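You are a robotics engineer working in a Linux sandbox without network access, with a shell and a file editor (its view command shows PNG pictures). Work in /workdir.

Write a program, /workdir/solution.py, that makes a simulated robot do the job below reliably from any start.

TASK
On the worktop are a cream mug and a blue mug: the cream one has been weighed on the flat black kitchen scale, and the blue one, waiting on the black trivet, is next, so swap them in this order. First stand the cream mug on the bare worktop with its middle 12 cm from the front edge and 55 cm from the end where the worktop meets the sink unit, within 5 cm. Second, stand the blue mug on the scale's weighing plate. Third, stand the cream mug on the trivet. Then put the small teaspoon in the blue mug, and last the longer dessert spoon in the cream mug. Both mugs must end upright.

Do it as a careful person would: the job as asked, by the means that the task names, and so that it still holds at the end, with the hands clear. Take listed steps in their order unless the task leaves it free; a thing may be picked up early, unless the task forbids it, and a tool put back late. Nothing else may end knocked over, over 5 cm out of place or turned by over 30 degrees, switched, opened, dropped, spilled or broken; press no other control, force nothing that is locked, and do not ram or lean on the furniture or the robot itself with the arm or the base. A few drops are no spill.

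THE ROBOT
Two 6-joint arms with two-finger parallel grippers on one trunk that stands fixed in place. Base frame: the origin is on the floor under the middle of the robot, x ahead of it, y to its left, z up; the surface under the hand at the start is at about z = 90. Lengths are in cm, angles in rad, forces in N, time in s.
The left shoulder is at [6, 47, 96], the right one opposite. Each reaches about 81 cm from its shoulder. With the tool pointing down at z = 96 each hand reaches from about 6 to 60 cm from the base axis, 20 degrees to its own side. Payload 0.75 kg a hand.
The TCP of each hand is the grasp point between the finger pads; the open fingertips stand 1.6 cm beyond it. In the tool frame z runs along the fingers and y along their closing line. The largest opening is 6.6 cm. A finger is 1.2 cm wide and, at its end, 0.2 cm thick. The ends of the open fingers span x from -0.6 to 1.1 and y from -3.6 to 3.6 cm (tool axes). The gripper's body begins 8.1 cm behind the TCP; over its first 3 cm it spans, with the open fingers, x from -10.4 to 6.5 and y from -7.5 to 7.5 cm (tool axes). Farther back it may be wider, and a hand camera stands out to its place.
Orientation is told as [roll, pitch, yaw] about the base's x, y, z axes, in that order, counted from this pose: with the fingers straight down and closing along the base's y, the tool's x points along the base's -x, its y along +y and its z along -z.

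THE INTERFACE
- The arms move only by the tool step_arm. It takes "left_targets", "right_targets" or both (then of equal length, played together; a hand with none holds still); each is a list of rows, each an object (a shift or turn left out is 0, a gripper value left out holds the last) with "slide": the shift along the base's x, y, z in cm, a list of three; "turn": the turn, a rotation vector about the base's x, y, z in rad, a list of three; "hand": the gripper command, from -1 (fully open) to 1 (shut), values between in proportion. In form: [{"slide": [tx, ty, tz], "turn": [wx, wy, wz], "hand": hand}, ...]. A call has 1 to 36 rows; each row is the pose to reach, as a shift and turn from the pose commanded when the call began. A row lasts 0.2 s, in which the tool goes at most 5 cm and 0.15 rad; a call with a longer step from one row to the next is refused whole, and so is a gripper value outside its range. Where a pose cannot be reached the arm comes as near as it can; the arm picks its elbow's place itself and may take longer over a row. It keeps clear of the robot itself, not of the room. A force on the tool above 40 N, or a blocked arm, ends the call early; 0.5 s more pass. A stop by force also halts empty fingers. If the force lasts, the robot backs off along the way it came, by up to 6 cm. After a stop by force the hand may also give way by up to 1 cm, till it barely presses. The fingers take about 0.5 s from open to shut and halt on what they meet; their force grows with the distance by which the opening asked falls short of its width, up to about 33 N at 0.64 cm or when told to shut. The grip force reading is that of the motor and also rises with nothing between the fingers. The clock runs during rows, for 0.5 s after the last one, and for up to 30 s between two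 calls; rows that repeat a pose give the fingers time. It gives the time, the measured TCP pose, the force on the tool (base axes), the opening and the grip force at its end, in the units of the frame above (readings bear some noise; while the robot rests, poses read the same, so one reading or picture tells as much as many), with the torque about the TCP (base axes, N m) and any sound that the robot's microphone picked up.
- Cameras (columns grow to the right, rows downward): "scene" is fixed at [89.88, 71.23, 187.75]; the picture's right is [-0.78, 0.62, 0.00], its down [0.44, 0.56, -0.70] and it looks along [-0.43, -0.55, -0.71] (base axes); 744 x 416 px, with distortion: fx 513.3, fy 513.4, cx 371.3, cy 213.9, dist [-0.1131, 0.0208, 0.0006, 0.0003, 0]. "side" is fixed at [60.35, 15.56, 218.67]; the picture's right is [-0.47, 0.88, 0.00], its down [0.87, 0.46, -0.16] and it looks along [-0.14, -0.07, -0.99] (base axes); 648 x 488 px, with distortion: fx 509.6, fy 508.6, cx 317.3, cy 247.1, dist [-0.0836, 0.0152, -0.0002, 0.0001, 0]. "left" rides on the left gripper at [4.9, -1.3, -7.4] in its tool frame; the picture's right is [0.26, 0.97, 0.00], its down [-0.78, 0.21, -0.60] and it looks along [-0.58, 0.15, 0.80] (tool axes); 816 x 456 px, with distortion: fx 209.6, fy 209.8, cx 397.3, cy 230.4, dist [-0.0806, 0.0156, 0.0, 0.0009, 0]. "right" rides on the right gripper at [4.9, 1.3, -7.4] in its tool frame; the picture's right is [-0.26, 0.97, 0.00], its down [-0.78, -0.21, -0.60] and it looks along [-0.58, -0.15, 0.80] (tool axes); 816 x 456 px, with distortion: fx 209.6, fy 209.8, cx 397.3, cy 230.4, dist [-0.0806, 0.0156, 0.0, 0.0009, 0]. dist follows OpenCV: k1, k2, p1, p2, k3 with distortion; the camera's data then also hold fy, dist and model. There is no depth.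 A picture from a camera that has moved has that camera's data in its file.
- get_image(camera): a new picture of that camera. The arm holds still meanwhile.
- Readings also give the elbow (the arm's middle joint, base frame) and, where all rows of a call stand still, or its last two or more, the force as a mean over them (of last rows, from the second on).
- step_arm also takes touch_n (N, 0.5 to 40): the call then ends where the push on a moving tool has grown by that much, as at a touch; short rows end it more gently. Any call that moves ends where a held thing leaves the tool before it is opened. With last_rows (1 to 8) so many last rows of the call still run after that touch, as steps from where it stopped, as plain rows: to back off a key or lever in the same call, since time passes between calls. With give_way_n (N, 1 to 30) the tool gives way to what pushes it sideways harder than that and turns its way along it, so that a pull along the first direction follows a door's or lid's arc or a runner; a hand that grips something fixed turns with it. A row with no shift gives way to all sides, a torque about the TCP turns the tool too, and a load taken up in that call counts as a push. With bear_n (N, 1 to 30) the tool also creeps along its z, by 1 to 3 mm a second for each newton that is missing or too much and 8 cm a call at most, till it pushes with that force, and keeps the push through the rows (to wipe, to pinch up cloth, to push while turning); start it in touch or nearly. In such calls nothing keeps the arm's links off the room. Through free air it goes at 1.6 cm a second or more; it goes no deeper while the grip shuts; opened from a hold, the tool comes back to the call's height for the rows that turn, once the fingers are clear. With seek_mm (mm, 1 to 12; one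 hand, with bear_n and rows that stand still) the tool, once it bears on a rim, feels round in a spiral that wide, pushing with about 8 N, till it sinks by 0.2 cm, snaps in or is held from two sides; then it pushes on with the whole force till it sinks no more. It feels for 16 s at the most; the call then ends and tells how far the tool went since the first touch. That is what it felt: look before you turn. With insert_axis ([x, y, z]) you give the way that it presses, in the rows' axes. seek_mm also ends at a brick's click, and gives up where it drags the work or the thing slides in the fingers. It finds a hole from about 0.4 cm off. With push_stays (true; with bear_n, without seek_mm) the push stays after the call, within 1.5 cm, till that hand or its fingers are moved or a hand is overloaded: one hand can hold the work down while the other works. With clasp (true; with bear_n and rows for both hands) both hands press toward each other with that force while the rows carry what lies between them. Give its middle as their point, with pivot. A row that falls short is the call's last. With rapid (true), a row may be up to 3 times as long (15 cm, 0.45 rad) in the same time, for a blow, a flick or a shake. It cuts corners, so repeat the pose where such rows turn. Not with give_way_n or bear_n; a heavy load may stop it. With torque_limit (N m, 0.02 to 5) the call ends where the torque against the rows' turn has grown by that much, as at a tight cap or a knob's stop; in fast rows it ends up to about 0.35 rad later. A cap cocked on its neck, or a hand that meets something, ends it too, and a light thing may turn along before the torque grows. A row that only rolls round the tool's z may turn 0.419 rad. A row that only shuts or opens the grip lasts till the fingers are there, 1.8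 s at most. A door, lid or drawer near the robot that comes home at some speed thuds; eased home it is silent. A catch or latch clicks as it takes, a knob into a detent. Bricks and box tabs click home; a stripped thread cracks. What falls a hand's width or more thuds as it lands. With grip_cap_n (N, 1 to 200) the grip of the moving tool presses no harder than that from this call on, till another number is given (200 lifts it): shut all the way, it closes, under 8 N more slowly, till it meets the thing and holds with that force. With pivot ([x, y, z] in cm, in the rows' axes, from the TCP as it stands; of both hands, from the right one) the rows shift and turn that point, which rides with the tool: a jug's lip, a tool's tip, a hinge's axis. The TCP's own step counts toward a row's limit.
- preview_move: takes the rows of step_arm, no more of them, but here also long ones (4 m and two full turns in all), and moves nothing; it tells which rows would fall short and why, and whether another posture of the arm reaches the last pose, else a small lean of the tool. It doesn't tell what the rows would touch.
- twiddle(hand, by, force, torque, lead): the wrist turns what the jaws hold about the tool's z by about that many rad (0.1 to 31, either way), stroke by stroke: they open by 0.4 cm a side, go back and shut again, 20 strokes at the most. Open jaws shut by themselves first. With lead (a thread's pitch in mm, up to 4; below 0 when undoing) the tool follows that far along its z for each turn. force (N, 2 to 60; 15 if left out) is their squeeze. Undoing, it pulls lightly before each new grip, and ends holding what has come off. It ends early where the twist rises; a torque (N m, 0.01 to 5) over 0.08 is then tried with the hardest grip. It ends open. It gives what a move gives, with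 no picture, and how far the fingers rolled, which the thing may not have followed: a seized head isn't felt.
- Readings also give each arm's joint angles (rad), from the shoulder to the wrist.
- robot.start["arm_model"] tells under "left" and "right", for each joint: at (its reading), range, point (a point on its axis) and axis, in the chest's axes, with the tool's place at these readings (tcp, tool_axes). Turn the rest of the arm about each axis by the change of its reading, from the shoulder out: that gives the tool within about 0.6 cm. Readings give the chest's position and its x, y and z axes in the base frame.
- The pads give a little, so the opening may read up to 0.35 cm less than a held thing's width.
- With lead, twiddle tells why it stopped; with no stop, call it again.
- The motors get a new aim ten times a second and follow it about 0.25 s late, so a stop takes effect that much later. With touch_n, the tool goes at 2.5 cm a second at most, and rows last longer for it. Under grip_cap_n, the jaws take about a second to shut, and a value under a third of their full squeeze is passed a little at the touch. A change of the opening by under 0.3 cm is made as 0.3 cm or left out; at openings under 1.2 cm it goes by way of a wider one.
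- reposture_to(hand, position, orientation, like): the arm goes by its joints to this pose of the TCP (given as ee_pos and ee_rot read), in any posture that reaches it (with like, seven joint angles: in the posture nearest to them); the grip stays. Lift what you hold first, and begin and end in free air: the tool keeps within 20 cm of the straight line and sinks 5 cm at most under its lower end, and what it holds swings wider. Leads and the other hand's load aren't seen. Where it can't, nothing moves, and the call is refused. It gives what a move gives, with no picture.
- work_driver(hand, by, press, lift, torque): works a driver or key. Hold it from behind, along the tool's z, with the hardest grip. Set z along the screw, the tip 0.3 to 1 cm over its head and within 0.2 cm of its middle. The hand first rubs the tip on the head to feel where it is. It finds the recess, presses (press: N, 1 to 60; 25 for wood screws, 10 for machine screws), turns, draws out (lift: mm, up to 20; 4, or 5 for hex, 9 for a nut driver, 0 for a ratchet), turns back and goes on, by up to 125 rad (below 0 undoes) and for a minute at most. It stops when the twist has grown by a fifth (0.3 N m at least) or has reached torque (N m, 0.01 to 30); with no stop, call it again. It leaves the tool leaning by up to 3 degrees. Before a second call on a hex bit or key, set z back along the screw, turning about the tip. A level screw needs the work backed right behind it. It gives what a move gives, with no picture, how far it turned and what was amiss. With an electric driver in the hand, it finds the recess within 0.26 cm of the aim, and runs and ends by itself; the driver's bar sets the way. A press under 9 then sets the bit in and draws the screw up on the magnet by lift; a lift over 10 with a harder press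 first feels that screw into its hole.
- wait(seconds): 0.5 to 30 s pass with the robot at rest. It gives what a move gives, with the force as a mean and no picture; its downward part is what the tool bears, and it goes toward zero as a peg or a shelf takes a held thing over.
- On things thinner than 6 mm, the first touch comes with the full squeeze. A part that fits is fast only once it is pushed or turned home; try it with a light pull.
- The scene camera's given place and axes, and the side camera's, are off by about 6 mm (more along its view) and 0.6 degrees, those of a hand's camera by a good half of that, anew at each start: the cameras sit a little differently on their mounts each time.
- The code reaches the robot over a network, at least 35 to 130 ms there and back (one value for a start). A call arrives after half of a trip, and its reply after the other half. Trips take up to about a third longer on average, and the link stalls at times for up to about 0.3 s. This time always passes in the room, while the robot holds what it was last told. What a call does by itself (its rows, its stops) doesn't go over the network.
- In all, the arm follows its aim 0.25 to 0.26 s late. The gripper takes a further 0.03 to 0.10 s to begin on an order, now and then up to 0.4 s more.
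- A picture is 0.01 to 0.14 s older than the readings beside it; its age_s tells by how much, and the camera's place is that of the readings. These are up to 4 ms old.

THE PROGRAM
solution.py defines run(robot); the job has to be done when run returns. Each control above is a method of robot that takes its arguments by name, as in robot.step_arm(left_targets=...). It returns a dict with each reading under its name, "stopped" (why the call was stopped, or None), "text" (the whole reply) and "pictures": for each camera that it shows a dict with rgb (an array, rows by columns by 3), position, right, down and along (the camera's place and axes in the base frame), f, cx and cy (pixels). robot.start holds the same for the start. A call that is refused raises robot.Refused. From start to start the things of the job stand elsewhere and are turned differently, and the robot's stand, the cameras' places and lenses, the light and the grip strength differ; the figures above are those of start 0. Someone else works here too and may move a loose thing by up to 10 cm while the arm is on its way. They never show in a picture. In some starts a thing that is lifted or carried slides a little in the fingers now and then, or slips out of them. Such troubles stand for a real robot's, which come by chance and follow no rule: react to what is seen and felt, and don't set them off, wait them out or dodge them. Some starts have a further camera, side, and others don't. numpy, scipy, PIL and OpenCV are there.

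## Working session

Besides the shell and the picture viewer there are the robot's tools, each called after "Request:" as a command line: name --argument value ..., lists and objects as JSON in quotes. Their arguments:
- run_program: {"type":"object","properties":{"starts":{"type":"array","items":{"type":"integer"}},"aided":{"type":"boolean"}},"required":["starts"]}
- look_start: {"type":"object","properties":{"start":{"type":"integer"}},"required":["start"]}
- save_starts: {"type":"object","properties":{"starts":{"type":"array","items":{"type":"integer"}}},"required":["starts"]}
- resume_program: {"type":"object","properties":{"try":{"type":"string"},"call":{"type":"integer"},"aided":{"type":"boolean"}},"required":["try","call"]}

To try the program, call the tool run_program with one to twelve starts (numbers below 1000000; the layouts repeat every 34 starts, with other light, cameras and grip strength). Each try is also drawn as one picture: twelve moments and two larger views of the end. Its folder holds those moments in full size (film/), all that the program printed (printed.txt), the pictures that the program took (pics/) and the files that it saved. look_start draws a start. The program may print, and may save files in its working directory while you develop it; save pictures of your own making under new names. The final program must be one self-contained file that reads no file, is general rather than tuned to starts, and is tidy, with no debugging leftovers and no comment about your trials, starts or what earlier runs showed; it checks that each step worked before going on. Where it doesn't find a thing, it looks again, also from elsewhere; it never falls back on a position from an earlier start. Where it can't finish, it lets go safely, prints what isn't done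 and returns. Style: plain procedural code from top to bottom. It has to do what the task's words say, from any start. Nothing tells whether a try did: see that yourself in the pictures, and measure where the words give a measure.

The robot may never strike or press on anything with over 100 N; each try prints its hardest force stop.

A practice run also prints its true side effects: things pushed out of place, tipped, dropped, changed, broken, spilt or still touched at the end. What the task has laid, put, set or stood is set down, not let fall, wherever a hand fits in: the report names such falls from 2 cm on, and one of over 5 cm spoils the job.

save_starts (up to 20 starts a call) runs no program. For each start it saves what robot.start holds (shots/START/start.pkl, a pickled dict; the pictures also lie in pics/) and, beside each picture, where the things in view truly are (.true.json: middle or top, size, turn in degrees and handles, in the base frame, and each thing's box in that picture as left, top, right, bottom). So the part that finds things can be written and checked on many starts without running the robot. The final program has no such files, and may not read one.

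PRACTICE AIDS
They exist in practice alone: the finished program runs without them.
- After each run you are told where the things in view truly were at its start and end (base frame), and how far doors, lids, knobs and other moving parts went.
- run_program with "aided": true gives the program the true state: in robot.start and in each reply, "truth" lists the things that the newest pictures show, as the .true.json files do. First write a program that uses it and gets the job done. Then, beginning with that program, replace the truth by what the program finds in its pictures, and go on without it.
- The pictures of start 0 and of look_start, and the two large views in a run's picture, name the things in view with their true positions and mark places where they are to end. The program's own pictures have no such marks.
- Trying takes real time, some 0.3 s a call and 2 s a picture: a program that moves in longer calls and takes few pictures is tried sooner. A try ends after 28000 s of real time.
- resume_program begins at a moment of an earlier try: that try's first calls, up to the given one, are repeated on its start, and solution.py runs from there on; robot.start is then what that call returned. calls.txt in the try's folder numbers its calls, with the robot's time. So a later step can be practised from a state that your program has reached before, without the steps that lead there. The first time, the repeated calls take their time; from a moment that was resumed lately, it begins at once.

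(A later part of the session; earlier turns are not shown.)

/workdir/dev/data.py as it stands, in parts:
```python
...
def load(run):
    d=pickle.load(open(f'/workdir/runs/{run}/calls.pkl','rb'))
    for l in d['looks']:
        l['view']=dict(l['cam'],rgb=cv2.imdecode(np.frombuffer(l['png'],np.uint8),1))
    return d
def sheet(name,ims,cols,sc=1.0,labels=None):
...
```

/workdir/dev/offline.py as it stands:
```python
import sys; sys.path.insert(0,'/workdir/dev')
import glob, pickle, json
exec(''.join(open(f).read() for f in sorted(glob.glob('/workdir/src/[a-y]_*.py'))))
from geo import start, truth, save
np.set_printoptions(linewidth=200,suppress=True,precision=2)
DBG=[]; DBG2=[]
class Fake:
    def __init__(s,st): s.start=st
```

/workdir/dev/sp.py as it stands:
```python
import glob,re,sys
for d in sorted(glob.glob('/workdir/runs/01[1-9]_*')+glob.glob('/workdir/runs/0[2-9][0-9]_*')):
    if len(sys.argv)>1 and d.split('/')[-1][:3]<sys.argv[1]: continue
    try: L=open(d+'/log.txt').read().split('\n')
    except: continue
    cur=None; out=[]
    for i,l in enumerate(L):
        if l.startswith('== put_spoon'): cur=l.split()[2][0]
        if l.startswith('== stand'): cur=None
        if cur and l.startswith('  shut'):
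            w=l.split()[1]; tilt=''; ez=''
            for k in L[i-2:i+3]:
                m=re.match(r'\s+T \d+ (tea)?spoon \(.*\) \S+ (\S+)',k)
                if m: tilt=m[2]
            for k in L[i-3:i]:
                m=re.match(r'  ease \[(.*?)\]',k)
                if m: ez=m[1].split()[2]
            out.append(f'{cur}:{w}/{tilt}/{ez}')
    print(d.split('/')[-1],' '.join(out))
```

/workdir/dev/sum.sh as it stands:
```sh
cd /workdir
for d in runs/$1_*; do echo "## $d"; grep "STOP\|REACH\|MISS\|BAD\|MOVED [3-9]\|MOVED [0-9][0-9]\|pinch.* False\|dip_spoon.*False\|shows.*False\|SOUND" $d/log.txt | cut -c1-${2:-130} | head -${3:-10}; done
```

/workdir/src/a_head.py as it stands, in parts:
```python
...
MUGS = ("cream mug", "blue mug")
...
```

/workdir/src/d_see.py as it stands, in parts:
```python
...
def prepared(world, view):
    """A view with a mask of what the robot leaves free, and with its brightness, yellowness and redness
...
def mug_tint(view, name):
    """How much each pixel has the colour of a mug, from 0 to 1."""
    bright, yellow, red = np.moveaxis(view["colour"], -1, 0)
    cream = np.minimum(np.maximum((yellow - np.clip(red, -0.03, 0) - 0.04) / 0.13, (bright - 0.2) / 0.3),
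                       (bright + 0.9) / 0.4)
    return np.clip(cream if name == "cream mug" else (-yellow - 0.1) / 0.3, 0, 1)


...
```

Request:
run_program --starts '[108,111,112,113,114,115,116,117,118,119,120,121]' --aided true

```text
start 108: the program ran to its end; ended at 431 s after 233 calls; force stops 0; side effects: none; picture: runs/016_start108/film.png
truly, at the start (base frame, cm): mug middle [49.8, -10.4, 96.5], turned -90.0 degrees; clear worktop end top [55.0, 4.0, 90.0], turned -90.0 degrees; mug middle [50.0, -28.4, 96.5], turned -90.0 degrees; kitchen scale pan top [49.8, -8.6, 91.8], turned -90.0 degrees; teaspoon middle [29.0, 4.8, 90.7], turned 168.0 degrees; spoon middle [29.5, -33.5, 90.9], turned 28.0 degrees; kitchen scale tare button middle [39.4, -14.1, 91.9], slid to -0.0 (shut 0.0, open 0.2); trivet middle [50.0, -26.6, 90.9], turned -90.0 degrees; kitchen scale middle [48.0, -8.6, 90.9], turned -90.0 degrees
truly, at the end (base frame, cm): mug middle [51.0, -27.9, 96.5], turned -98.0 degrees; clear worktop end top [55.0, 4.0, 90.0], turned -90.0 degrees; mug middle [51.9, -9.4, 96.5], turned -59.0 degrees; kitchen scale pan top [49.8, -8.6, 91.8], turned -90.0 degrees; trivet top [50.0, -26.6, 91.8], turned -90.0 degrees; teaspoon middle [52.2, -10.1, 99.1], turned 128.0 degrees; spoon middle [53.7, -25.2, 100.1], turned -156.0 degrees; trivet middle [50.0, -26.6, 90.9], turned -90.0 degrees; kitchen scale tare button middle [39.4, -14.1, 91.9], slid to -0.0 (shut 0.0, open 0.2)
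truly, parts that move: kitchen scale tare button slides from 0 (shut) to 2 (open) mm: -0 at the start, -0 to -0 on the way, -0 at the end

start 111: the program ran to its end; ended at 306 s after 165 calls; force stops 0; side effects: none; picture: runs/016_start111/film.png
truly, at the start (base frame, cm): mug middle [49.8, 8.3, 96.5], turned -90.0 degrees; clear worktop end top [55.0, 14.0, 90.0], turned -90.0 degrees; mug middle [50.0, -9.7, 96.5], turned -90.0 degrees; kitchen scale pan top [49.8, 10.1, 91.8], turned -90.0 degrees; trivet top [50.0, -7.9, 91.8], turned -90.0 degrees; teaspoon middle [25.9, 17.9, 90.7], turned 86.0 degrees; spoon middle [29.4, -33.1, 90.9], turned 34.0 degrees
truly, at the end (base frame, cm): mug middle [50.6, -9.4, 96.5], turned -110.0 degrees; clear worktop end top [55.0, 14.0, 90.0], turned -90.0 degrees; mug middle [51.5, 7.8, 96.5], turned -70.0 degrees; kitchen scale pan top [49.8, 10.1, 91.8], turned -90.0 degrees; trivet top [50.0, -7.9, 91.8], turned -90.0 degrees; teaspoon middle [52.9, 8.2, 99.0], turned 141.0 degrees; spoon middle [53.0, -5.8, 100.1], turned -125.0 degrees; new carbon filter middle [63.0, -65.0, 90.3], its own corners [[45.1, -39.0, 90.4], [45.2, -91.2, 90.4], [80.9, -91.2, 90.4], [81.0, -38.9, 90.4]], 100% lying open; new grease filter middle [63.0, -65.0, 90.1], its own corners [[45.1, -39.0, 90.1], [45.2, -91.2, 90.1], [80.9, -91.2, 90.1], [80.9, -38.9, 90.1]], 100% lying open
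truly, parts that move: kitchen scale tare button slides from 0 (shut) to 2 (open) mm: -0 at the start, -0 to -0 on the way, -0 at the end

start 112: the program ran to its end; ended at 250 s after 146 calls; force stops 0; side effects: none; picture: runs/016_start112/film.png
truly, at the start (base frame, cm): mug middle [49.8, 5.8, 96.5], turned -90.0 degrees; clear worktop end top [55.0, 24.0, 90.0], turned -90.0 degrees; mug middle [50.0, -12.2, 96.5], turned -90.0 degrees; kitchen scale pan top [49.8, 7.6, 91.8], turned -90.0 degrees; trivet top [50.0, -10.4, 91.8], turned -90.0 degrees; teaspoon middle [32.5, 26.1, 90.7], turned -122.0 degrees; spoon middle [35.1, -23.5, 90.9], turned -84.0 degrees; new carbon filter middle [63.0, -55.0, 90.3], its own corners [[45.1, -29.0, 90.4], [45.2, -81.2, 90.4], [80.9, -81.2, 90.4], [81.0, -28.9, 90.4]], 100% lying open; top drawer unit drawer middle [45.7, -57.7, 77.8], slid to 0.0 (shut 0.0, open 47.5); new grease filter middle [63.0, -55.0, 90.1], its own corners [[45.1, -29.0, 90.1], [45.2, -81.2, 90.1], [80.9, -81.2, 90.1], [80.9, -28.9, 90.1]], 100% lying open
truly, at the end (base frame, cm): mug middle [49.5, -11.4, 96.5], turned -125.0 degrees; clear worktop end top [55.0, 24.0, 90.0], turned -90.0 degrees; mug middle [49.1, 4.9, 96.5], turned -69.0 degrees; kitchen scale pan top [49.8, 7.6, 91.8], turned -90.0 degrees; trivet top [50.0, -10.4, 91.8], turned -90.0 degrees; teaspoon middle [50.6, 4.3, 99.4], turned 133.0 degrees; spoon middle [52.8, -8.5, 100.1], turned -143.0 degrees; new carbon filter middle [63.0, -55.0, 90.3], its own corners [[45.1, -29.0, 90.4], [45.2, -81.2, 90.4], [80.9, -81.2, 90.4], [81.0, -28.9, 90.4]], 100% lying open; new grease filter middle [63.0, -55.0, 90.1], its own corners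 [[45.1, -29.0, 90.1], [45.2, -81.2, 90.1], [80.9, -81.2, 90.1], [80.9, -28.9, 90.1]], 100% lying open; top drawer unit drawer middle [45.7, -57.7, 77.8], slid to 0.0 (shut 0.0, open 47.5)
truly, parts that move: top drawer unit drawer slides from 0 (shut) to 475 (open) mm: 0 at the start, 0 to 0 on the way, 0 at the end; kitchen scale tare button slides from 0 (shut) to 2 (open) mm: -0 at the start, -0 to -0 on the way, -0 at the end

start 113: the program ran to its end; ended at 359 s after 197 calls; force stops 0; side effects: none; picture: runs/016_start113/film.png
truly, at the start (base frame, cm): mug middle [49.8, 8.0, 96.5], turned -90.0 degrees; clear worktop end top [55.0, 24.0, 90.0], turned -90.0 degrees; mug middle [50.0, -10.0, 96.5], turned -90.0 degrees; kitchen scale pan top [49.8, 9.8, 91.8], turned -90.0 degrees; trivet top [50.0, -8.2, 91.8], turned -90.0 degrees; teaspoon middle [34.6, 27.7, 90.7], turned 57.0 degrees; spoon middle [30.9, -16.5, 90.9], turned 67.0 degrees; new carbon filter middle [63.0, -55.0, 90.3], its own corners [[45.1, -29.0, 90.4], [45.2, -81.2, 90.4], [80.9, -81.2, 90.4], [81.0, -28.9, 90.4]], 100% lying open; top drawer unit drawer middle [45.7, -57.7, 77.8], slid to 0.0 (shut 0.0, open 47.5); new grease filter middle [63.0, -55.0, 90.1], its own corners [[45.1, -29.0, 90.1], [45.2, -81.2, 90.1], [80.9, -81.2, 90.1], [80.9, -28.9, 90.1]], 100% lying open
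truly, at the end (base frame, cm): mug middle [49.7, -9.0, 96.5], turned -126.0 degrees; clear worktop end top [55.0, 24.0, 90.0], turned -90.0 degrees; mug middle [49.6, 7.2, 96.5], turned -74.0 degrees; kitchen scale pan top [49.8, 9.8, 91.8], turned -90.0 degrees; trivet top [50.0, -8.2, 91.8], turned -90.0 degrees; teaspoon middle [51.0, 7.2, 99.1], turned 135.0 degrees; spoon middle [52.9, -6.1, 100.1], turned -139.0 degrees; new carbon filter middle [63.0, -55.0, 90.3], its own corners [[45.1, -29.0, 90.4], [45.2, -81.2, 90.4], [80.9, -81.2, 90.4], [81.0, -28.9, 90.4]], 100% lying open; new grease filter middle [63.0, -55.0, 90.1], its own corners [[45.1, -29.0, 90.1], [45.2, -81.2, 90.1], [80.9, -81.2, 90.1], [80.9, -28.9, 90.1]], 100% lying open; top drawer unit drawer middle [45.7, -57.7, 77.8], slid to 0.0 (shut 0.0, open 47.5)
truly, parts that move: top drawer unit drawer slides from 0 (shut) to 475 (open) mm: 0 at the start, 0 to 0 on the way, 0 at the end; kitchen scale tare button slides from 0 (shut) to 2 (open) mm: -0 at the start, -0 to -0 on the way, -0 at the end

start 114: the program ran to its end; ended at 298 s after 168 calls; force stops 1, the hardest at 40 N; side effects: none; picture: runs/016_start114/film.png
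truly, at the start (base frame, cm): mug middle [59.8, -7.9, 96.5], turned -90.0 degrees; clear worktop end top [65.0, 9.0, 90.0], turned -90.0 degrees; mug middle [60.0, -25.9, 96.5], turned -90.0 degrees; kitchen scale pan top [59.8, -6.1, 91.8], turned -90.0 degrees; trivet top [60.0, -24.1, 91.8], turned -90.0 degrees; teaspoon middle [37.6, 14.5, 90.7], turned -79.0 degrees; spoon middle [38.7, -28.4, 90.9], turned 90.0 degrees; kitchen scale tare button middle [49.4, -11.6, 91.9], slid to -0.0 (shut 0.0, open 0.2); trivet middle [60.0, -24.1, 90.9], turned -90.0 degrees
truly, at the end (base frame, cm): mug middle [61.4, -25.1, 96.5], turned -81.0 degrees; clear worktop end top [65.0, 9.0, 90.0], turned -90.0 degrees; mug middle [60.0, -7.9, 96.5], turned -61.0 degrees; kitchen scale pan top [59.8, -6.1, 91.8], turned -90.0 degrees; trivet top [60.0, -24.1, 91.8], turned -90.0 degrees; teaspoon middle [60.7, -8.1, 99.0], turned 124.0 degrees; spoon middle [63.6, -22.4, 100.0], turned -159.0 degrees; trivet middle [60.0, -24.1, 90.9], turned -90.0 degrees
truly, parts that move: kitchen scale tare button slides from 0 (shut) to 2 (open) mm: -0 at the start, -0 to -0 on the way, -0 at the end

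start 115: the program ran to its end; ended at 260 s after 158 calls; force stops 0; side effects: none; picture: runs/016_start115/film.png
truly, at the start (base frame, cm): mug middle [49.8, -10.7, 96.5], turned -90.0 degrees; clear worktop end top [55.0, 4.0, 90.0], turned -90.0 degrees; mug middle [50.0, -28.7, 96.5], turned -90.0 degrees; kitchen scale pan top [49.8, -8.9, 91.8], turned -90.0 degrees; trivet top [50.0, -26.9, 91.8], turned -90.0 degrees; teaspoon middle [30.8, 9.7, 90.7], turned -170.0 degrees; spoon middle [29.6, -31.7, 90.9], turned 84.0 degrees; kitchen scale tare button middle [39.4, -14.4, 91.9], slid to -0.0 (shut 0.0, open 0.2); trivet middle [50.0, -26.9, 90.9], turned -90.0 degrees; kitchen scale middle [48.0, -8.9, 90.9], turned -90.0 degrees
truly, at the end (base frame, cm): mug middle [50.6, -28.3, 96.5], turned -91.0 degrees; clear worktop end top [55.0, 4.0, 90.0], turned -90.0 degrees; mug middle [51.1, -9.9, 96.5], turned -68.0 degrees; kitchen scale pan top [49.8, -8.9, 91.8], turned -90.0 degrees; trivet top [50.0, -26.9, 91.8], turned -90.0 degrees; teaspoon middle [51.9, -10.2, 99.0], turned 125.0 degrees; spoon middle [52.9, -25.1, 100.0], turned -149.0 degrees; trivet middle [50.0, -26.9, 90.9], turned -90.0 degrees; kitchen scale tare button middle [39.4, -14.4, 91.9], slid to -0.0 (shut 0.0, open 0.2)
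truly, parts that move: kitchen scale tare button slides from 0 (shut) to 2 (open) mm: -0 at the start, -0 to -0 on the way, -0 at the end

start 116: the program ran to its end; ended at 258 s after 151 calls; force stops 0; side effects: none; picture: runs/016_start116/film.png
truly, at the start (base frame, cm): mug middle [49.8, 4.0, 96.5], turned -90.0 degrees; clear worktop end top [55.0, 24.0, 90.0], turned -90.0 degrees; mug middle [50.0, -14.0, 96.5], turned -90.0 degrees; kitchen scale pan top [49.8, 5.8, 91.8], turned -90.0 degrees; trivet top [50.0, -12.2, 91.8], turned -90.0 degrees; teaspoon middle [25.1, 20.3, 90.7], turned 80.0 degrees; spoon middle [34.1, -23.3, 90.9], turned -68.0 degrees; new carbon filter middle [63.0, -55.0, 90.3], its own corners [[45.1, -29.0, 90.4], [45.2, -81.2, 90.4], [80.9, -81.2, 90.4], [81.0, -28.9, 90.4]], 100% lying open; top drawer unit drawer middle [45.7, -57.7, 77.8], slid to 0.0 (shut 0.0, open 47.5); new grease filter middle [63.0, -55.0, 90.1], its own corners [[45.1, -29.0, 90.1], [45.2, -81.2, 90.1], [80.9, -81.2, 90.1], [80.9, -28.9, 90.1]], 100% lying open
truly, at the end (base frame, cm): mug middle [50.3, -13.0, 96.5], turned -102.0 degrees; clear worktop end top [55.0, 24.0, 90.0], turned -90.0 degrees; mug middle [49.0, 2.8, 96.5], turned -78.0 degrees; kitchen scale pan top [49.8, 5.8, 91.8], turned -90.0 degrees; trivet top [50.0, -12.2, 91.8], turned -90.0 degrees; teaspoon middle [50.3, 2.6, 99.1], turned 133.0 degrees; spoon middle [52.8, -9.8, 100.1], turned -144.0 degrees; new carbon filter middle [63.0, -55.0, 90.3], its own corners [[45.1, -29.0, 90.4], [45.2, -81.2, 90.4], [80.9, -81.2, 90.4], [81.0, -28.9, 90.4]], 100% lying open; new grease filter middle [63.0, -55.0, 90.1], its own corners [[45.1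, -29.0, 90.1], [45.2, -81.2, 90.1], [80.9, -81.2, 90.1], [80.9, -28.9, 90.1]], 100% lying open; top drawer unit drawer middle [45.7, -57.7, 77.8], slid to 0.0 (shut 0.0, open 47.5)
truly, parts that move: top drawer unit drawer slides from 0 (shut) to 475 (open) mm: 0 at the start, 0 to 0 on the way, 0 at the end; kitchen scale tare button slides from 0 (shut) to 2 (open) mm: -0 at the start, -0 to -0 on the way, -0 at the end; right pan cupboard door turns from 0 (shut) to 94 (open) degrees: 0 at the start, 0 to 0 on the way, 0 at the end

start 117: the program ran to its end; ended at 297 s after 176 calls; force stops 0; side effects: none; picture: runs/016_start117/film.png
truly, at the start (base frame, cm): mug middle [54.8, 9.0, 96.5], turned -90.0 degrees; clear worktop end top [60.0, 29.0, 90.0], turned -90.0 degrees; mug middle [55.0, -9.0, 96.5], turned -90.0 degrees; kitchen scale pan top [54.8, 10.8, 91.8], turned -90.0 degrees; trivet top [55.0, -7.2, 91.8], turned -90.0 degrees; teaspoon middle [40.6, 26.1, 90.7], turned 143.0 degrees; spoon middle [35.0, -30.2, 90.9], turned 149.0 degrees; kitchen scale tare button middle [44.4, 5.3, 91.9], slid to -0.0 (shut 0.0, open 0.2); kitchen scale middle [53.0, 10.8, 90.9], turned -90.0 degrees; top drawer unit drawer middle [50.7, -52.7, 77.8], slid to 0.0 (shut 0.0, open 47.5)
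truly, at the end (base frame, cm): mug middle [54.9, -8.3, 96.5], turned -113.0 degrees; clear worktop end top [60.0, 29.0, 90.0], turned -90.0 degrees; mug middle [56.4, 9.3, 96.5], turned -44.0 degrees; kitchen scale pan top [54.8, 10.8, 91.8], turned -90.0 degrees; trivet top [55.0, -7.2, 91.8], turned -90.0 degrees; teaspoon middle [57.3, 9.1, 99.1], turned 147.0 degrees; spoon middle [57.5, -4.7, 100.1], turned -142.0 degrees; top drawer unit drawer middle [50.7, -52.7, 77.8], slid to 0.0 (shut 0.0, open 47.5); new carbon filter middle [68.0, -50.0, 90.3], its own corners [[50.1, -24.0, 90.4], [50.2, -76.2, 90.4], [85.9, -76.2, 90.4], [86.0, -23.9, 90.4]], 100% lying open; new grease filter middle [68.0, -50.0, 90.1], its own corners [[50.1, -24.0, 90.1], [50.2, -76.2, 90.1], [85.9, -76.2, 90.1], [85.9, -23.9, 90.1]], 100% lying open
truly, parts that move: kitchen scale tare button slides from 0 (shut) to 2 (open) mm: -0 at the start, -0 to -0 on the way, -0 at the end; top drawer unit drawer slides from 0 (shut) to 475 (open) mm: 0 at the start, 0 to 0 on the way, 0 at the end; second drawer unit drawer slides from 0 (shut) to 475 (open) mm: 0 at the start, 0 to 0 on the way, 0 at the end

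start 118: the program ran to its end; ended at 276 s after 165 calls; force stops 0; side effects: none; picture: runs/016_start118/film.png
truly, at the start (base frame, cm): mug middle [49.8, 8.1, 96.5], turned -90.0 degrees; clear worktop end top [55.0, 24.0, 90.0], turned -90.0 degrees; mug middle [50.0, -9.9, 96.5], turned -90.0 degrees; kitchen scale pan top [49.8, 9.9, 91.8], turned -90.0 degrees; trivet top [50.0, -8.1, 91.8], turned -90.0 degrees; teaspoon middle [38.1, 27.0, 90.7], turned -163.0 degrees; spoon middle [33.2, -31.1, 90.9], turned -169.0 degrees; new carbon filter middle [63.0, -55.0, 90.3], its own corners [[45.1, -29.0, 90.4], [45.2, -81.2, 90.4], [80.9, -81.2, 90.4], [81.0, -28.9, 90.4]], 100% lying open; top drawer unit drawer middle [45.7, -57.7, 77.8], slid to 0.0 (shut 0.0, open 47.5); new grease filter middle [63.0, -55.0, 90.1], its own corners [[45.1, -29.0, 90.1], [45.2, -81.2, 90.1], [80.9, -81.2, 90.1], [80.9, -28.9, 90.1]], 100% lying open
truly, at the end (base frame, cm): mug middle [49.8, -8.9, 96.5], turned -126.0 degrees; clear worktop end top [55.0, 24.0, 90.0], turned -90.0 degrees; mug middle [48.9, 6.8, 96.5], turned -67.0 degrees; kitchen scale pan top [49.8, 9.9, 91.8], turned -90.0 degrees; trivet top [50.0, -8.1, 91.8], turned -90.0 degrees; teaspoon middle [49.9, 6.6, 99.0], turned 138.0 degrees; spoon middle [53.1, -6.0, 100.1], turned -143.0 degrees; new carbon filter middle [63.0, -55.0, 90.3], its own corners [[45.1, -29.0, 90.4], [45.2, -81.2, 90.4], [80.9, -81.2, 90.4], [81.0, -28.9, 90.4]], 100% lying open; new grease filter middle [63.0, -55.0, 90.1], its own corners [[45.1, -29.0, 90.1], [45.2, -81.2, 90.1], [80.9, -81.2, 90.1], [80.9, -28.9, 90.1]], 100% lying open; top drawer unit drawer middle [45.7, -57.7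, 77.8], slid to 0.0 (shut 0.0, open 47.5)
truly, parts that move: top drawer unit drawer slides from 0 (shut) to 475 (open) mm: 0 at the start, 0 to 0 on the way, 0 at the end; kitchen scale tare button slides from 0 (shut) to 2 (open) mm: -0 at the start, -0 to -0 on the way, -0 at the end; left pan cupboard door turns from 0 (shut) to 94 (open) degrees: 0 at the start, 0 to 0 on the way, 0 at the end; second drawer unit drawer slides from 0 (shut) to 475 (open) mm: 0 at the start, 0 to 0 on the way, 0 at the end

start 119: the program ran to its end; ended at 250 s after 147 calls; force stops 0; side effects: none; picture: runs/016_start119/film.png
truly, at the start (base frame, cm): mug middle [49.8, 7.5, 96.5], turned -90.0 degrees; clear worktop end top [55.0, 24.0, 90.0], turned -90.0 degrees; mug middle [50.0, -10.5, 96.5], turned -90.0 degrees; kitchen scale pan top [49.8, 9.3, 91.8], turned -90.0 degrees; trivet top [50.0, -8.7, 91.8], turned -90.0 degrees; teaspoon middle [34.4, 27.0, 90.7], turned 14.0 degrees; spoon middle [29.0, -25.4, 90.9], turned -37.0 degrees; new carbon filter middle [63.0, -55.0, 90.3], its own corners [[45.1, -29.0, 90.4], [45.2, -81.2, 90.4], [80.9, -81.2, 90.4], [81.0, -28.9, 90.4]], 100% lying open; top drawer unit drawer middle [45.7, -57.7, 77.8], slid to 0.0 (shut 0.0, open 47.5); new grease filter middle [63.0, -55.0, 90.1], its own corners [[45.1, -29.0, 90.1], [45.2, -81.2, 90.1], [80.9, -81.2, 90.1], [80.9, -28.9, 90.1]], 100% lying open
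truly, at the end (base frame, cm): mug middle [49.9, -9.0, 96.5], turned -127.0 degrees; clear worktop end top [55.0, 24.0, 90.0], turned -90.0 degrees; mug middle [49.2, 6.4, 96.5], turned -75.0 degrees; kitchen scale pan top [49.8, 9.3, 91.8], turned -90.0 degrees; trivet top [50.0, -8.7, 91.8], turned -90.0 degrees; teaspoon middle [50.7, 6.6, 99.1], turned 137.0 degrees; spoon middle [53.1, -5.9, 100.1], turned -135.0 degrees; new carbon filter middle [63.0, -55.0, 90.3], its own corners [[45.1, -29.0, 90.4], [45.2, -81.2, 90.4], [80.9, -81.2, 90.4], [81.0, -28.9, 90.4]], 100% lying open; new grease filter middle [63.0, -55.0, 90.1], its own corners [[45.1, -29.0, 90.1], [45.2, -81.2, 90.1], [80.9, -81.2, 90.1], [80.9, -28.9, 90.1]], 100% lying open; top drawer unit drawer middle [45.7, -57.7, 77.8], slid to 0.0 (shut 0.0, open 47.5)
truly, parts that move: top drawer unit drawer slides from 0 (shut) to 475 (open) mm: 0 at the start, 0 to 0 on the way, 0 at the end; kitchen scale tare button slides from 0 (shut) to 2 (open) mm: -0 at the start, -0 to -0 on the way, -0 at the end

start 120: the program ran to its end; ended at 296 s after 174 calls; force stops 0; side effects: none; picture: runs/016_start120/film.png
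truly, at the start (base frame, cm): mug middle [49.8, 8.5, 96.5], turned -90.0 degrees; clear worktop end top [55.0, 24.0, 90.0], turned -90.0 degrees; mug middle [50.0, -9.5, 96.5], turned -90.0 degrees; kitchen scale pan top [49.8, 10.3, 91.8], turned -90.0 degrees; trivet top [50.0, -7.7, 91.8], turned -90.0 degrees; teaspoon middle [26.3, 25.1, 90.7], turned -105.0 degrees; spoon middle [33.5, -31.2, 90.9], turned 8.0 degrees; new carbon filter middle [63.0, -55.0, 90.3], its own corners [[45.1, -29.0, 90.4], [45.2, -81.2, 90.4], [80.9, -81.2, 90.4], [81.0, -28.9, 90.4]], 100% lying open; top drawer unit drawer middle [45.7, -57.7, 77.8], slid to 0.0 (shut 0.0, open 47.5); new grease filter middle [63.0, -55.0, 90.1], its own corners [[45.1, -29.0, 90.1], [45.2, -81.2, 90.1], [80.9, -81.2, 90.1], [80.9, -28.9, 90.1]], 100% lying open
truly, at the end (base frame, cm): mug middle [49.8, -8.3, 96.5], turned -122.0 degrees; clear worktop end top [55.0, 24.0, 90.0], turned -90.0 degrees; mug middle [49.0, 7.7, 96.5], turned -71.0 degrees; kitchen scale pan top [49.8, 10.3, 91.8], turned -90.0 degrees; trivet top [50.0, -7.7, 91.8], turned -90.0 degrees; teaspoon middle [49.9, 7.6, 99.0], turned 138.0 degrees; spoon middle [52.7, -5.0, 100.1], turned -135.0 degrees; new carbon filter middle [63.0, -55.0, 90.3], its own corners [[45.1, -29.0, 90.4], [45.2, -81.2, 90.4], [80.9, -81.2, 90.4], [81.0, -28.9, 90.4]], 100% lying open; new grease filter middle [63.0, -55.0, 90.1], its own corners [[45.1, -29.0, 90.1], [45.2, -81.2, 90.1], [80.9, -81.2, 90.1], [80.9, -28.9, 90.1]], 100% lying open; top drawer unit drawer middle [45.7, -57.7, 77.8], slid to 0.0 (shut 0.0, open 47.5)
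truly, parts that move: top drawer unit drawer slides from 0 (shut) to 475 (open) mm: 0 at the start, 0 to 0 on the way, 0 at the end; kitchen scale tare button slides from 0 (shut) to 2 (open) mm: -0 at the start, -0 to -0 on the way, -0 at the end; left pan cupboard door turns from 0 (shut) to 94 (open) degrees: 0 at the start, 0 to 0 on the way, 0 at the end; second drawer unit drawer slides from 0 (shut) to 475 (open) mm: 0 at the start, 0 to 0 on the way, 0 at the end

start 121: the program ran to its end; ended at 69 s after 58 calls; force stops 0; side effects: none; picture: runs/016_start121/film.png
truly, at the start (base frame, cm): mug middle [49.8, 6.8, 96.5], turned -90.0 degrees; clear worktop end top [55.0, 14.0, 90.0], turned -90.0 degrees; mug middle [50.0, -11.2, 96.5], turned -90.0 degrees; kitchen scale pan top [49.8, 8.6, 91.8], turned -90.0 degrees; trivet top [50.0, -9.4, 91.8], turned -90.0 degrees; teaspoon middle [31.0, 21.2, 90.7], turned 73.0 degrees; spoon middle [31.0, -26.0, 90.9], turned -110.0 degrees
truly, at the end (base frame, cm): mug middle [49.8, 6.8, 96.5], turned -90.0 degrees; clear worktop end top [55.0, 14.0, 90.0], turned -90.0 degrees; mug middle [50.0, -11.2, 96.5], turned -90.0 degrees; kitchen scale pan top [49.8, 8.6, 91.8], turned -90.0 degrees; trivet top [50.0, -9.4, 91.8], turned -90.0 degrees; teaspoon middle [31.0, 21.2, 90.7], turned 73.0 degrees; spoon middle [31.0, -26.0, 90.9], turned -110.0 degrees; new carbon filter middle [63.0, -65.0, 90.3], its own corners [[45.1, -39.0, 90.4], [45.2, -91.2, 90.4], [80.9, -91.2, 90.4], [81.0, -38.9, 90.4]], 100% lying open; new grease filter middle [63.0, -65.0, 90.1], its own corners [[45.1, -39.0, 90.1], [45.2, -91.2, 90.1], [80.9, -91.2, 90.1], [80.9, -38.9, 90.1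]], 100% lying open
truly, parts that move: kitchen scale tare button slides from 0 (shut) to 2 (open) mm: -0 at the start, -0 to -0 on the way, -0 at the end
Not done, as the cream mug does not get to its place: standing the cream mug on the worktop; standing the blue mug on the scale; standing the cream mug on the trivet; putting the teaspoon in the blue mug; putting the dessert spoon in the cream mug; checking that the mugs still stand right
```

```bash
cd /workdir; cut -c1-190 runs/016_start121/log.txt | head -50; sh dev/sum.sh 016 120 6; python3 dev/sp.py 016
```

```text
  view l #0 True dp [-0.56 -0.25  0.08] dr [-3.2  3.1 -2.4] grip [ 0.52 -0.09 -0.27]
  view r #0 True dp [-0.45  0.18 -0.07] dr [ 0.3  0.1 -1.4] grip [ 0.32 -0.05 -0.02]
 loc worktop True 21.83383609850896 50.07468113594867 (22.0, 50.0)
      T 1 mug (49.8, 6.8, 96.5) -90.0 0
      T 1 mug (50.0, -11.2, 96.5) -90.0 0
      T 1 kitchen scale pan (49.8, 8.6, 91.8) -90.0 None
      T 1 trivet (50.0, -9.4, 91.8) -90.0 None
      T 1 teaspoon (31.0, 21.2, 90.7) 73.0 0
      T 1 spoon (31.0, -26.0, 90.9) -110.0 0
  move l #1 x1 t=12.3 [ 26.7  22.1 114. ] err [ 0.15 -0.03  0.06] [ 0.1 -0.1  0.4] lag [  3.  -2. -14.   1.  -6.  -0.] w 6.59 F [-6.2, 9.4, -8.0]
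  view l #2 True dp [ 0.32  0.36 -0.01] dr [ 0.2 -0.3  0.2] grip [ 0.52 -0.09 -0.27]
  move r #3 x1 t=15.6 [ 25.6 -31.  114. ] err [ 0.09  0.02 -0.21] [-0.2  0.   0.1] lag [  1. -20.  -4.  -0.  -0.  -3.] w 6.59 F [7.8, 5.4, 9.1]
  view r #4 True dp [ 0.03 -0.13  0.01] dr [-0.  -0.1 -0.1] grip [ 0.31 -0.05 -0.01]
 loc #4 cream mug ok fflrlr [0.9  0.44 0.  ] at [49.6  8.7 91.8] -90 err [-0.2  0.   0. ] 0 0.6s
 loc #4 blue mug ok fflrlr [ 1.18  0.89 -0.  ] at [49.8 -9.4 91.8] -90 err [-0.2 -0.   0. ] 0 0.6s
 loc #4 scale ok fflrlr [0.69] at [49.6  8.6 91.8] -0 err [-0.2  0.   0. ] -0 0.1s
 loc #4 trivet ok fflrlr [0.59] at [49.9 -9.3 91.8] 2 err [-0.1  0.1  0. ] 0 0.1s
 loc #4 cream mug ok fflrlr [0.9  0.44 0.  ] at [49.6  8.7 91.8] -90 err [-0.2  0.   0. ] 0 0.6s
 loc #4 blue mug ok fflrlr [ 1.18  0.89 -0.  ] at [49.8 -9.4 91.8] -90 err [-0.2 -0.   0. ] 0 0.5s
 loc #4 dessert spoon ok rlrlff [ 1.34  0.84 18.82] at [ 27.6 -34.8  90. ] 70 err [-0.2  0.   0. ] 0 0.5s
 loc #4 teaspoon ok rlrlff [ 0.92  1.   14.24] at [32.8 28.  90. ] -107 err [-0.2  0.1  0. ] -0 1.0s
== stand_mug cream mug None
 loc #6 scale ok ff [0.73] at [49.6  8.6 91.8] 0 err [-0.2 -0.   0. ] 0 0.1s
 loc #6 trivet ok ff [0.61] at [49.9 -9.3 91.8] 2 err [-0.1  0.1  0. ] 0 0.1s
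 loc #6 cream mug ok ff [1.1  0.69 0.  ] at [49.5  8.7 91.8] -90 err [-0.3  0.1  0. ] 0 0.2s
 loc #6 blue mug ok ff [1.14 0.78 0.  ] at [49.8 -9.3 91.8] -90 err [-0.2  0.   0. ] 0 0.2s
 -> plan_carry cream mug ('left', (0.33161255787892263), 1, ([ 0., -0.,  0.])) cpu 17
  move r #7 x1 t=24.1 [ 31. -47. 116.] err [0.08 0.09 0.02] [0.1 0.1 0. ] lag [ -4.  -1. -14.   0.   4.   2.] w 6.59 F [-8.7, 0.6, -8.8]
  move l #9 x1 t=27.4 [ 45.5  16.4 114. ] err [-0.07 -0.05 -0.22] [ 0.5  0.2 -0.7] lag [ -4.  -5. -15.   3.  -0.   6.] w 6.59 F [-18.9, 15.3, -16.2]
  move l #10 x1 t=29.0 [ 48.7  13.9 106. ] err [ 0.05  0.03 -0.11] [0.  0.4 0.1] lag [  0.  -9.   8.  -3. -13.   4.] w 6.59 F [1.7, -3.4, 6.0]
  view l #11 True dp [ 0.13 -0.03  0.23] dr [ 0.1 -0.1 -0. ] grip [ 0.52 -0.09 -0.27]
 loc #11 cream mug MISS l [ 0.76 -0.   -0.02] best [49.56  8.73 91.8 ] 0.1s
 -> pinch_rim left cream mug False cpu 18
  view l #12 True dp [ 0.    0.   -0.01] dr [0. 0. 0.] grip [ 0.52 -0.09 -0.29]
 loc #14 scale ok lff [0.66] at [49.7  8.6 91.8] 0 err [-0.1 -0.   0. ] 0 0.1s
 loc #14 trivet ok lff [0.59] at [49.9 -9.2 91.8] 4 err [-0.1  0.2  0. ] 0 0.1s
 loc #14 cream mug ok lff [ 0.93  0.33 -0.01] at [49.6  8.7 91.8] -90 err [-0.2  0.1  0. ] 0 0.3s
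 loc #14 blue mug ok lff [1.15 0.8  0.  ] at [49.8 -9.3 91.8] -90 err [-0.2  0.   0. ] 0 0.3s
 -> plan_carry cream mug ('left', (0.33161255787892263), 1, ([ 0., -0.,  0.])) cpu 19
  move l #17 x2 t=34.4 [ 48.7  14.  106. ] err [ 0.04 -0.02 -0.26] [0.  0.2 0.2] lag [  5. -50.   4.   2. -10.   2.] w 6.59 F [16.0, -11.6, 2.8]
  view l #18 True dp [-0.02 -0.02 -0.01] dr [-0.   0.1  0. ] grip [ 0.52 -0.1  -0.3 ]
 loc #18 cream mug MISS l [ 0.69 -0.07 -0.04] best [49.57  8.72 91.8 ] 0.1s
 -> pinch_rim left cream mug False cpu 20
  view l #19 True dp [-0.01 -0.    0.01] dr [-0.  0. -0.] grip [ 0.52 -0.1  -0.3 ]
 loc #21 scale ok lff [0.66] at [49.6  8.6 91.8] 0 err [-0.2  0.   0. ] 0 0.1s
 loc #21 trivet ok lff [0.6] at [49.9 -9.2 91.8] 4 err [-0.1  0.2  0. ] 0 0.0s
 loc #21 cream mug ok lff [ 0.93  0.32 -0.02] at [49.6  8.7 91.8] -90 err [-0.2  0.1  0. ] 0 0.2s
 loc #21 blue mug ok lff [1.15 0.8  0.  ] at [49.8 -9.4 91.8] -90 err [-0.2 -0.   0. ] 0 0.2s
 -> plan_carry cream mug ('left', (0.33161255787892263), 1, ([ 0., -0.,  0.])) cpu 22
  move l #23 x1 t=38.7 [ 48.7  13.9 106. ] err [-0.03  0.02  0.29] [ 0.1 -0.3 -0.1] lag [  3. -44. -13.   1.  -2.  -3.] w 6.59 F [-1.0, 2.1, -9.2]
## runs/016_start108
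 loc #4 teaspoon MISS rlrlff [ 0.05  0.   13.57] best [37.03 18.45 28.46  7.93] 3.2s
 loc #7 teaspoon MISS r [ 0.61  1.   14.99] best [ 45.96 -48.3   43.8  -63.14] 0.9s
 loc #10 teaspoon MISS l [ 0.07  0.   11.98] best [25.03  7.86 13.49  4.6 ] 1.0s
 loc #13 teaspoon MISS r [ 0.44  1.   12.42] best [25.25  2.62 18.24 12.87] 1.0s
 loc #16 teaspoon MISS l [ 0.12  1.   19.05] best [38.53  2.39 57.53  0.97] 1.0s
 -> pinch_handle left teaspoon False cpu 40
## runs/016_start111
 -> pinch_handle right dessert spoon False cpu 38
## runs/016_start112
## runs/016_start113
   STOP 96 stopped in row 3 (left hand): the held thing left the tool; the commanded pose is now the measured one
 -> dip_spoon left blue mug False cpu 32
 -> pinch_handle left teaspoon False cpu 34
 loc #114 teaspoon MISS l [ 0.1   0.35 13.32] best [56.32 19.04 43.   19.41] 0.9s
 loc #116 teaspoon MISS l [ 0.09  1.   14.7 ] best [33.82 24.15 20.22 18.57] 1.0s
 loc #118 teaspoon ok l [ 1.14  1.   14.02] at [47.3 30.9 90. ] -133 MOVED 9.4 err [-0.4  0.   0.3] 1 0.5s
## runs/016_start114
   STOP 20 stopped in row 3 (right hand): the force on the tool passed its limit at 40 N (the readings are from after th
 -> pinch_handle right dessert spoon False cpu 36
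 loc #132 dessert spoon MISS r [ 0.08  1.   20.09] best [ 34.1  -28.05  34.99  -7.98] 1.0s
 loc #134 dessert spoon MISS r [ 0.13  1.   10.3 ] best [ 59.36 -34.56  49.44 -31.81] 1.0s
 loc #136 dessert spoon ok r [ 1.02  1.   19.52] at [ 46.6 -19.7  90. ] -84 MOVED 7.9 err [-0.1  0.   0.5] 0 0.5s
## runs/016_start115
 loc #64 cream mug ok r [0.81 0.57 0.  ] at [31.4 -5.4 90. ] -65 MOVED 8.2 err [0.1 0.2 0. ] -2 0.1s
 -> pinch_rim right cream mug False cpu 26
## runs/016_start116
 loc #4 dessert spoon MISS rlrlff [ 0.26  0.85 20.83] best [27.91 22.22 20.08 41.52] 3.9s
## runs/016_start117
 loc #6 blue mug MISS ff [0.76 0.   0.01] best [54.29 -7.81 91.8 ] 0.2s
 loc #176 cream mug ok ff [0.97 0.64 0.  ] at [54.9 -7.7 91.8] -110 err [-0.8 -1.1  0. ] 3 BAD 0.2s
## runs/016_start118
 loc #54 cream mug MISS rff [0.64 0.42 0.  ] best [31.94  5.63 90.  ] 0.3s
   STOP 130 stopped in row 3 (right hand): the held thing left the tool; the commanded pose is now the measured one
 -> dip_spoon right cream mug False cpu 38
## runs/016_start119
 loc #136 cream mug MISS l [ 0.58 -0.05  0.  ] best [50.93 -7.39 91.8 ] 0.1s
## runs/016_start120
 loc #4 teaspoon ok rlrlff [ 0.86  0.67 13.77] at [ 47.6 -29.7  90. ] 5 err [ 23.1 -48.    0. ] -70 BAD 0.7s
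 loc #87 teaspoon MISS r [ 0.4   1.   14.47] best [ 41.02 -27.97  45.79 -41.63] 1.0s
 loc #89 teaspoon MISS r [ 0.39  1.   19.4 ] best [ 40.86 -28.12  46.63 -46.65] 0.6s
 loc #91 teaspoon MISS r [ 0.26  1.   19.49] best [ 38.53 -33.39  57.21 -27.82] 1.0s
 loc #93 teaspoon MISS r [ 0.3   0.83 12.31] best [ 40.48 -28.29  48.3  -37.79] 1.0s
 loc #95 teaspoon MISS r [ 0.35  1.   12.18] best [ 45.37 -39.19  44.69 -27.03] 0.9s
## runs/016_start121
 loc #11 cream mug MISS l [ 0.76 -0.   -0.02] best [49.56  8.73 91.8 ] 0.1s
 -> pinch_rim left cream mug False cpu 18
 loc #18 cream mug MISS l [ 0.69 -0.07 -0.04] best [49.57  8.72 91.8 ] 0.1s
 -> pinch_rim left cream mug False cpu 20
 loc #24 cream mug MISS l [ 0.73 -0.05 -0.03] best [49.55  8.74 91.8 ] 0.1s
 -> pinch_rim left cream mug False cpu 23
016_start108 t:0.0//-0. t:0.78/17/-0. d:0.14/14/0.05 d:0.73/17/0. d:0.78/0/0.
016_start111 t:0.79/0/0. d:0.65/17/0. d:0.75/17/0.
016_start112 t:0.79/1/0. d:0.79/2/0.
016_start113 t:0.81/0/-0.07 t:0.0//0. t:0.78/10/0. d:0.78/4/0. d:0.79/2/0.
016_start114 t:0.79/4/0. d:0.0//-0. d:0.77/12/-0.03
016_start115 t:0.82/2/0. d:0.82/2/-0.
016_start116 t:0.81/3/0. d:0.81/2/-0.
016_start117 t:0.82/3/0. d:0.82/2/0.
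016_start118 t:0.79/5/0. d:0.79/0/0. d:0.79/1/0.
016_start119 t:0.79/0/0. d:0.79/1/0.
016_start120 t:0.82/1/0. d:0.8/1/-0.05
016_start121 
```

```bash
cd /workdir/dev; cat > t1.py <<'E'
from data import *
ims=[];lab=[]
for run,call,name,mug in(('016_start121',11,'left',0),('016_start119',136,'left',0),('016_start117',5,'scene',1),('016_start118',52,'right',0)):
    d=load(run); L=[l for l in d['looks'] if abs(l['call']-call)<=1 and l['name']==name]
    l=L[0]; v=prepared({'arms':l['arms']},l['view'])
    ims+= [v['rgb'],(mug_tint(v,MUGS[mug])*255)]; lab+=[run,'']
sheet('a.png',ims,2,0.8,lab)
E
python3 t1.py
```

```text
(no output)
```

View /workdir/v/a.png

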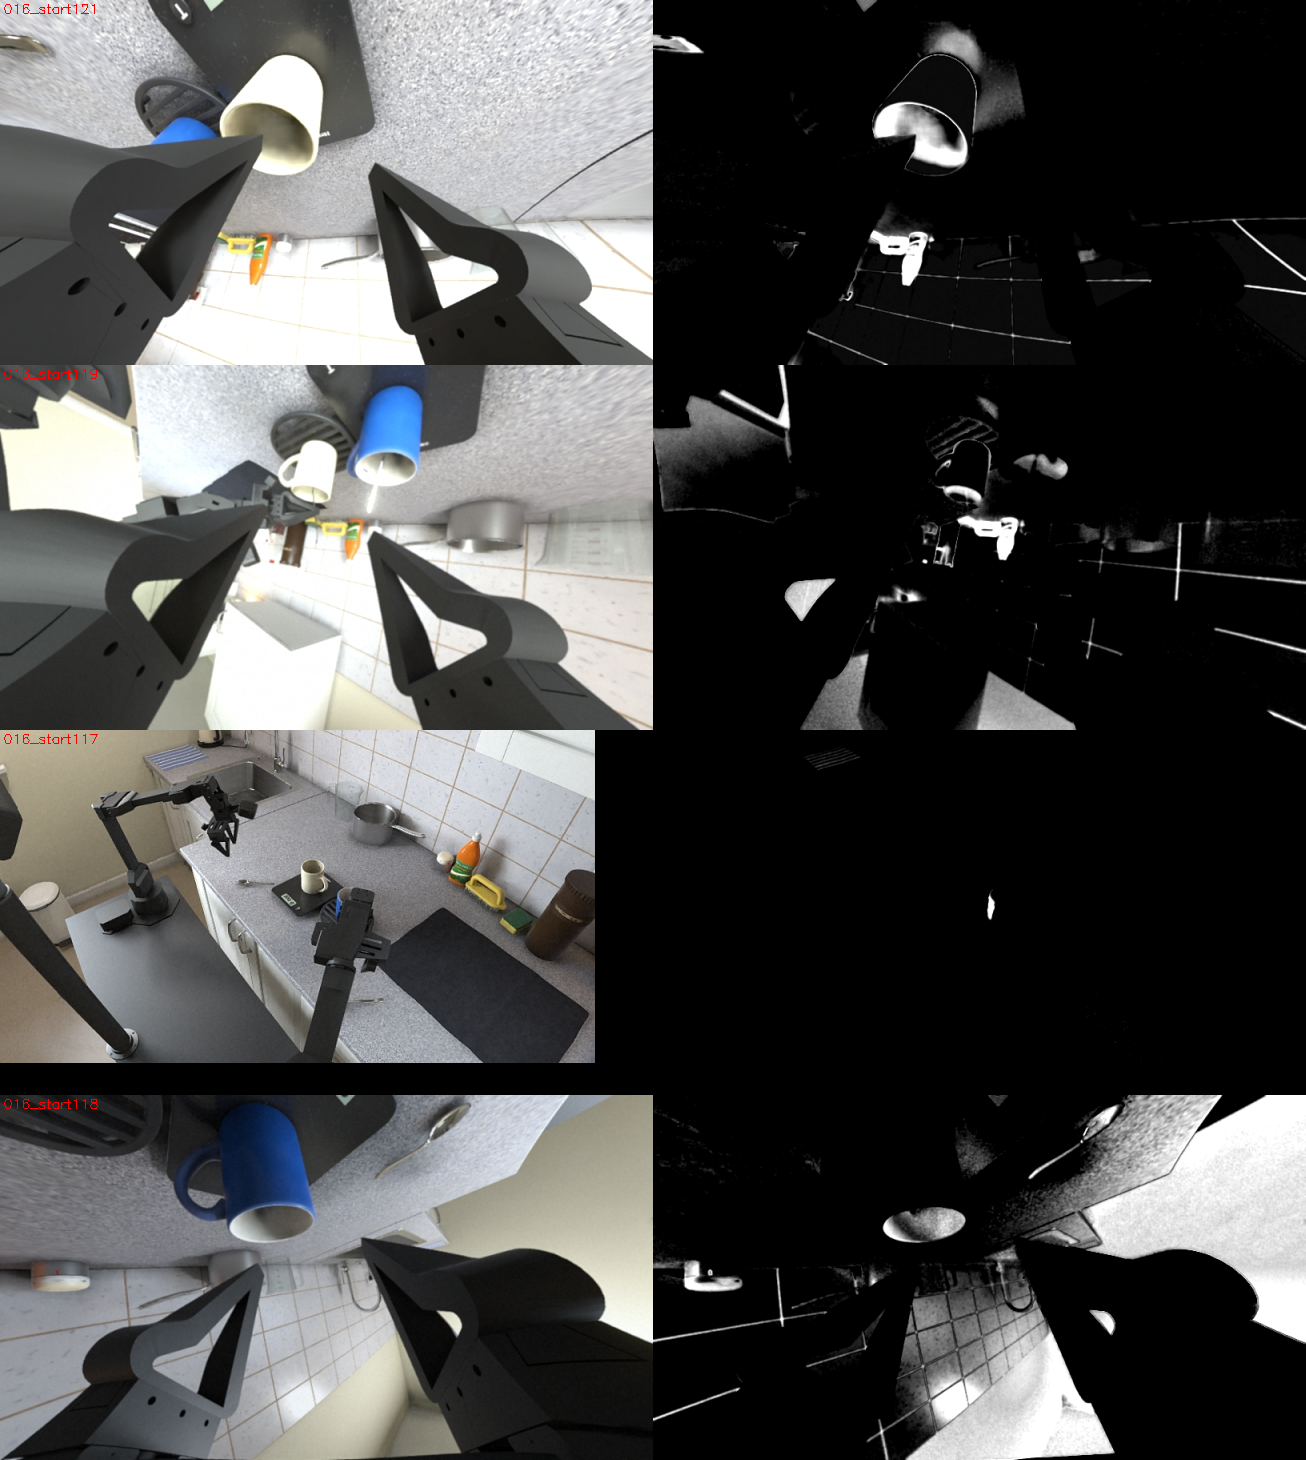

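Request:
save_starts --starts '[200,201,202,203,204,205,206,207,208,209,210,211,212,213,214,215,216,217,218,219]'

```text
shots/200: start.pkl, pics/000_scene.true.json, pics/000_right.true.json, pics/000_left.true.json, pics/000_side.true.json
shots/201: start.pkl, pics/000_scene.true.json, pics/000_right.true.json, pics/000_left.true.json, pics/000_side.true.json
shots/202: start.pkl, pics/000_scene.true.json, pics/000_right.true.json, pics/000_left.true.json, pics/000_side.true.json
shots/203: start.pkl, pics/000_scene.true.json, pics/000_right.true.json, pics/000_left.true.json, pics/000_side.true.json
shots/204: start.pkl, pics/000_scene.true.json, pics/000_right.true.json, pics/000_left.true.json, pics/000_side.true.json
shots/205: start.pkl, pics/000_scene.true.json, pics/000_right.true.json, pics/000_left.true.json, pics/000_side.true.json
shots/206: start.pkl, pics/000_scene.true.json, pics/000_right.true.json, pics/000_left.true.json, pics/000_side.true.json
shots/207: start.pkl, pics/000_scene.true.json, pics/000_right.true.json, pics/000_left.true.json, pics/000_side.true.json
shots/208: start.pkl, pics/000_scene.true.json, pics/000_right.true.json, pics/000_left.true.json, pics/000_side.true.json
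shots/209: start.pkl, pics/000_scene.true.json, pics/000_right.true.json, pics/000_left.true.json, pics/000_side.true.json
shots/210: start.pkl, pics/000_scene.true.json, pics/000_right.true.json, pics/000_left.true.json, pics/000_side.true.json
shots/211: start.pkl, pics/000_scene.true.json, pics/000_right.true.json, pics/000_left.true.json, pics/000_side.true.json
shots/212: start.pkl, pics/000_scene.true.json, pics/000_right.true.json, pics/000_left.true.json, pics/000_side.true.json
shots/213: start.pkl, pics/000_scene.true.json, pics/000_right.true.json, pics/000_left.true.json, pics/000_side.true.json
shots/214: start.pkl, pics/000_scene.true.json, pics/000_right.true.json, pics/000_left.true.json, pics/000_side.true.json
shots/215: start.pkl, pics/000_scene.true.json, pics/000_right.true.json, pics/000_left.true.json, pics/000_side.true.json
shots/216: start.pkl, pics/000_scene.true.json, pics/000_right.true.json, pics/000_left.true.json, pics/000_side.true.json
shots/217: start.pkl, pics/000_scene.true.json, pics/000_right.true.json, pics/000_left.true.json, pics/000_side.true.json
shots/218: start.pkl, pics/000_scene.true.json, pics/000_right.true.json, pics/000_left.true.json, pics/000_side.true.json
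shots/219: start.pkl, pics/000_scene.true.json, pics/000_right.true.json, pics/000_left.true.json, pics/000_side.true.json
```

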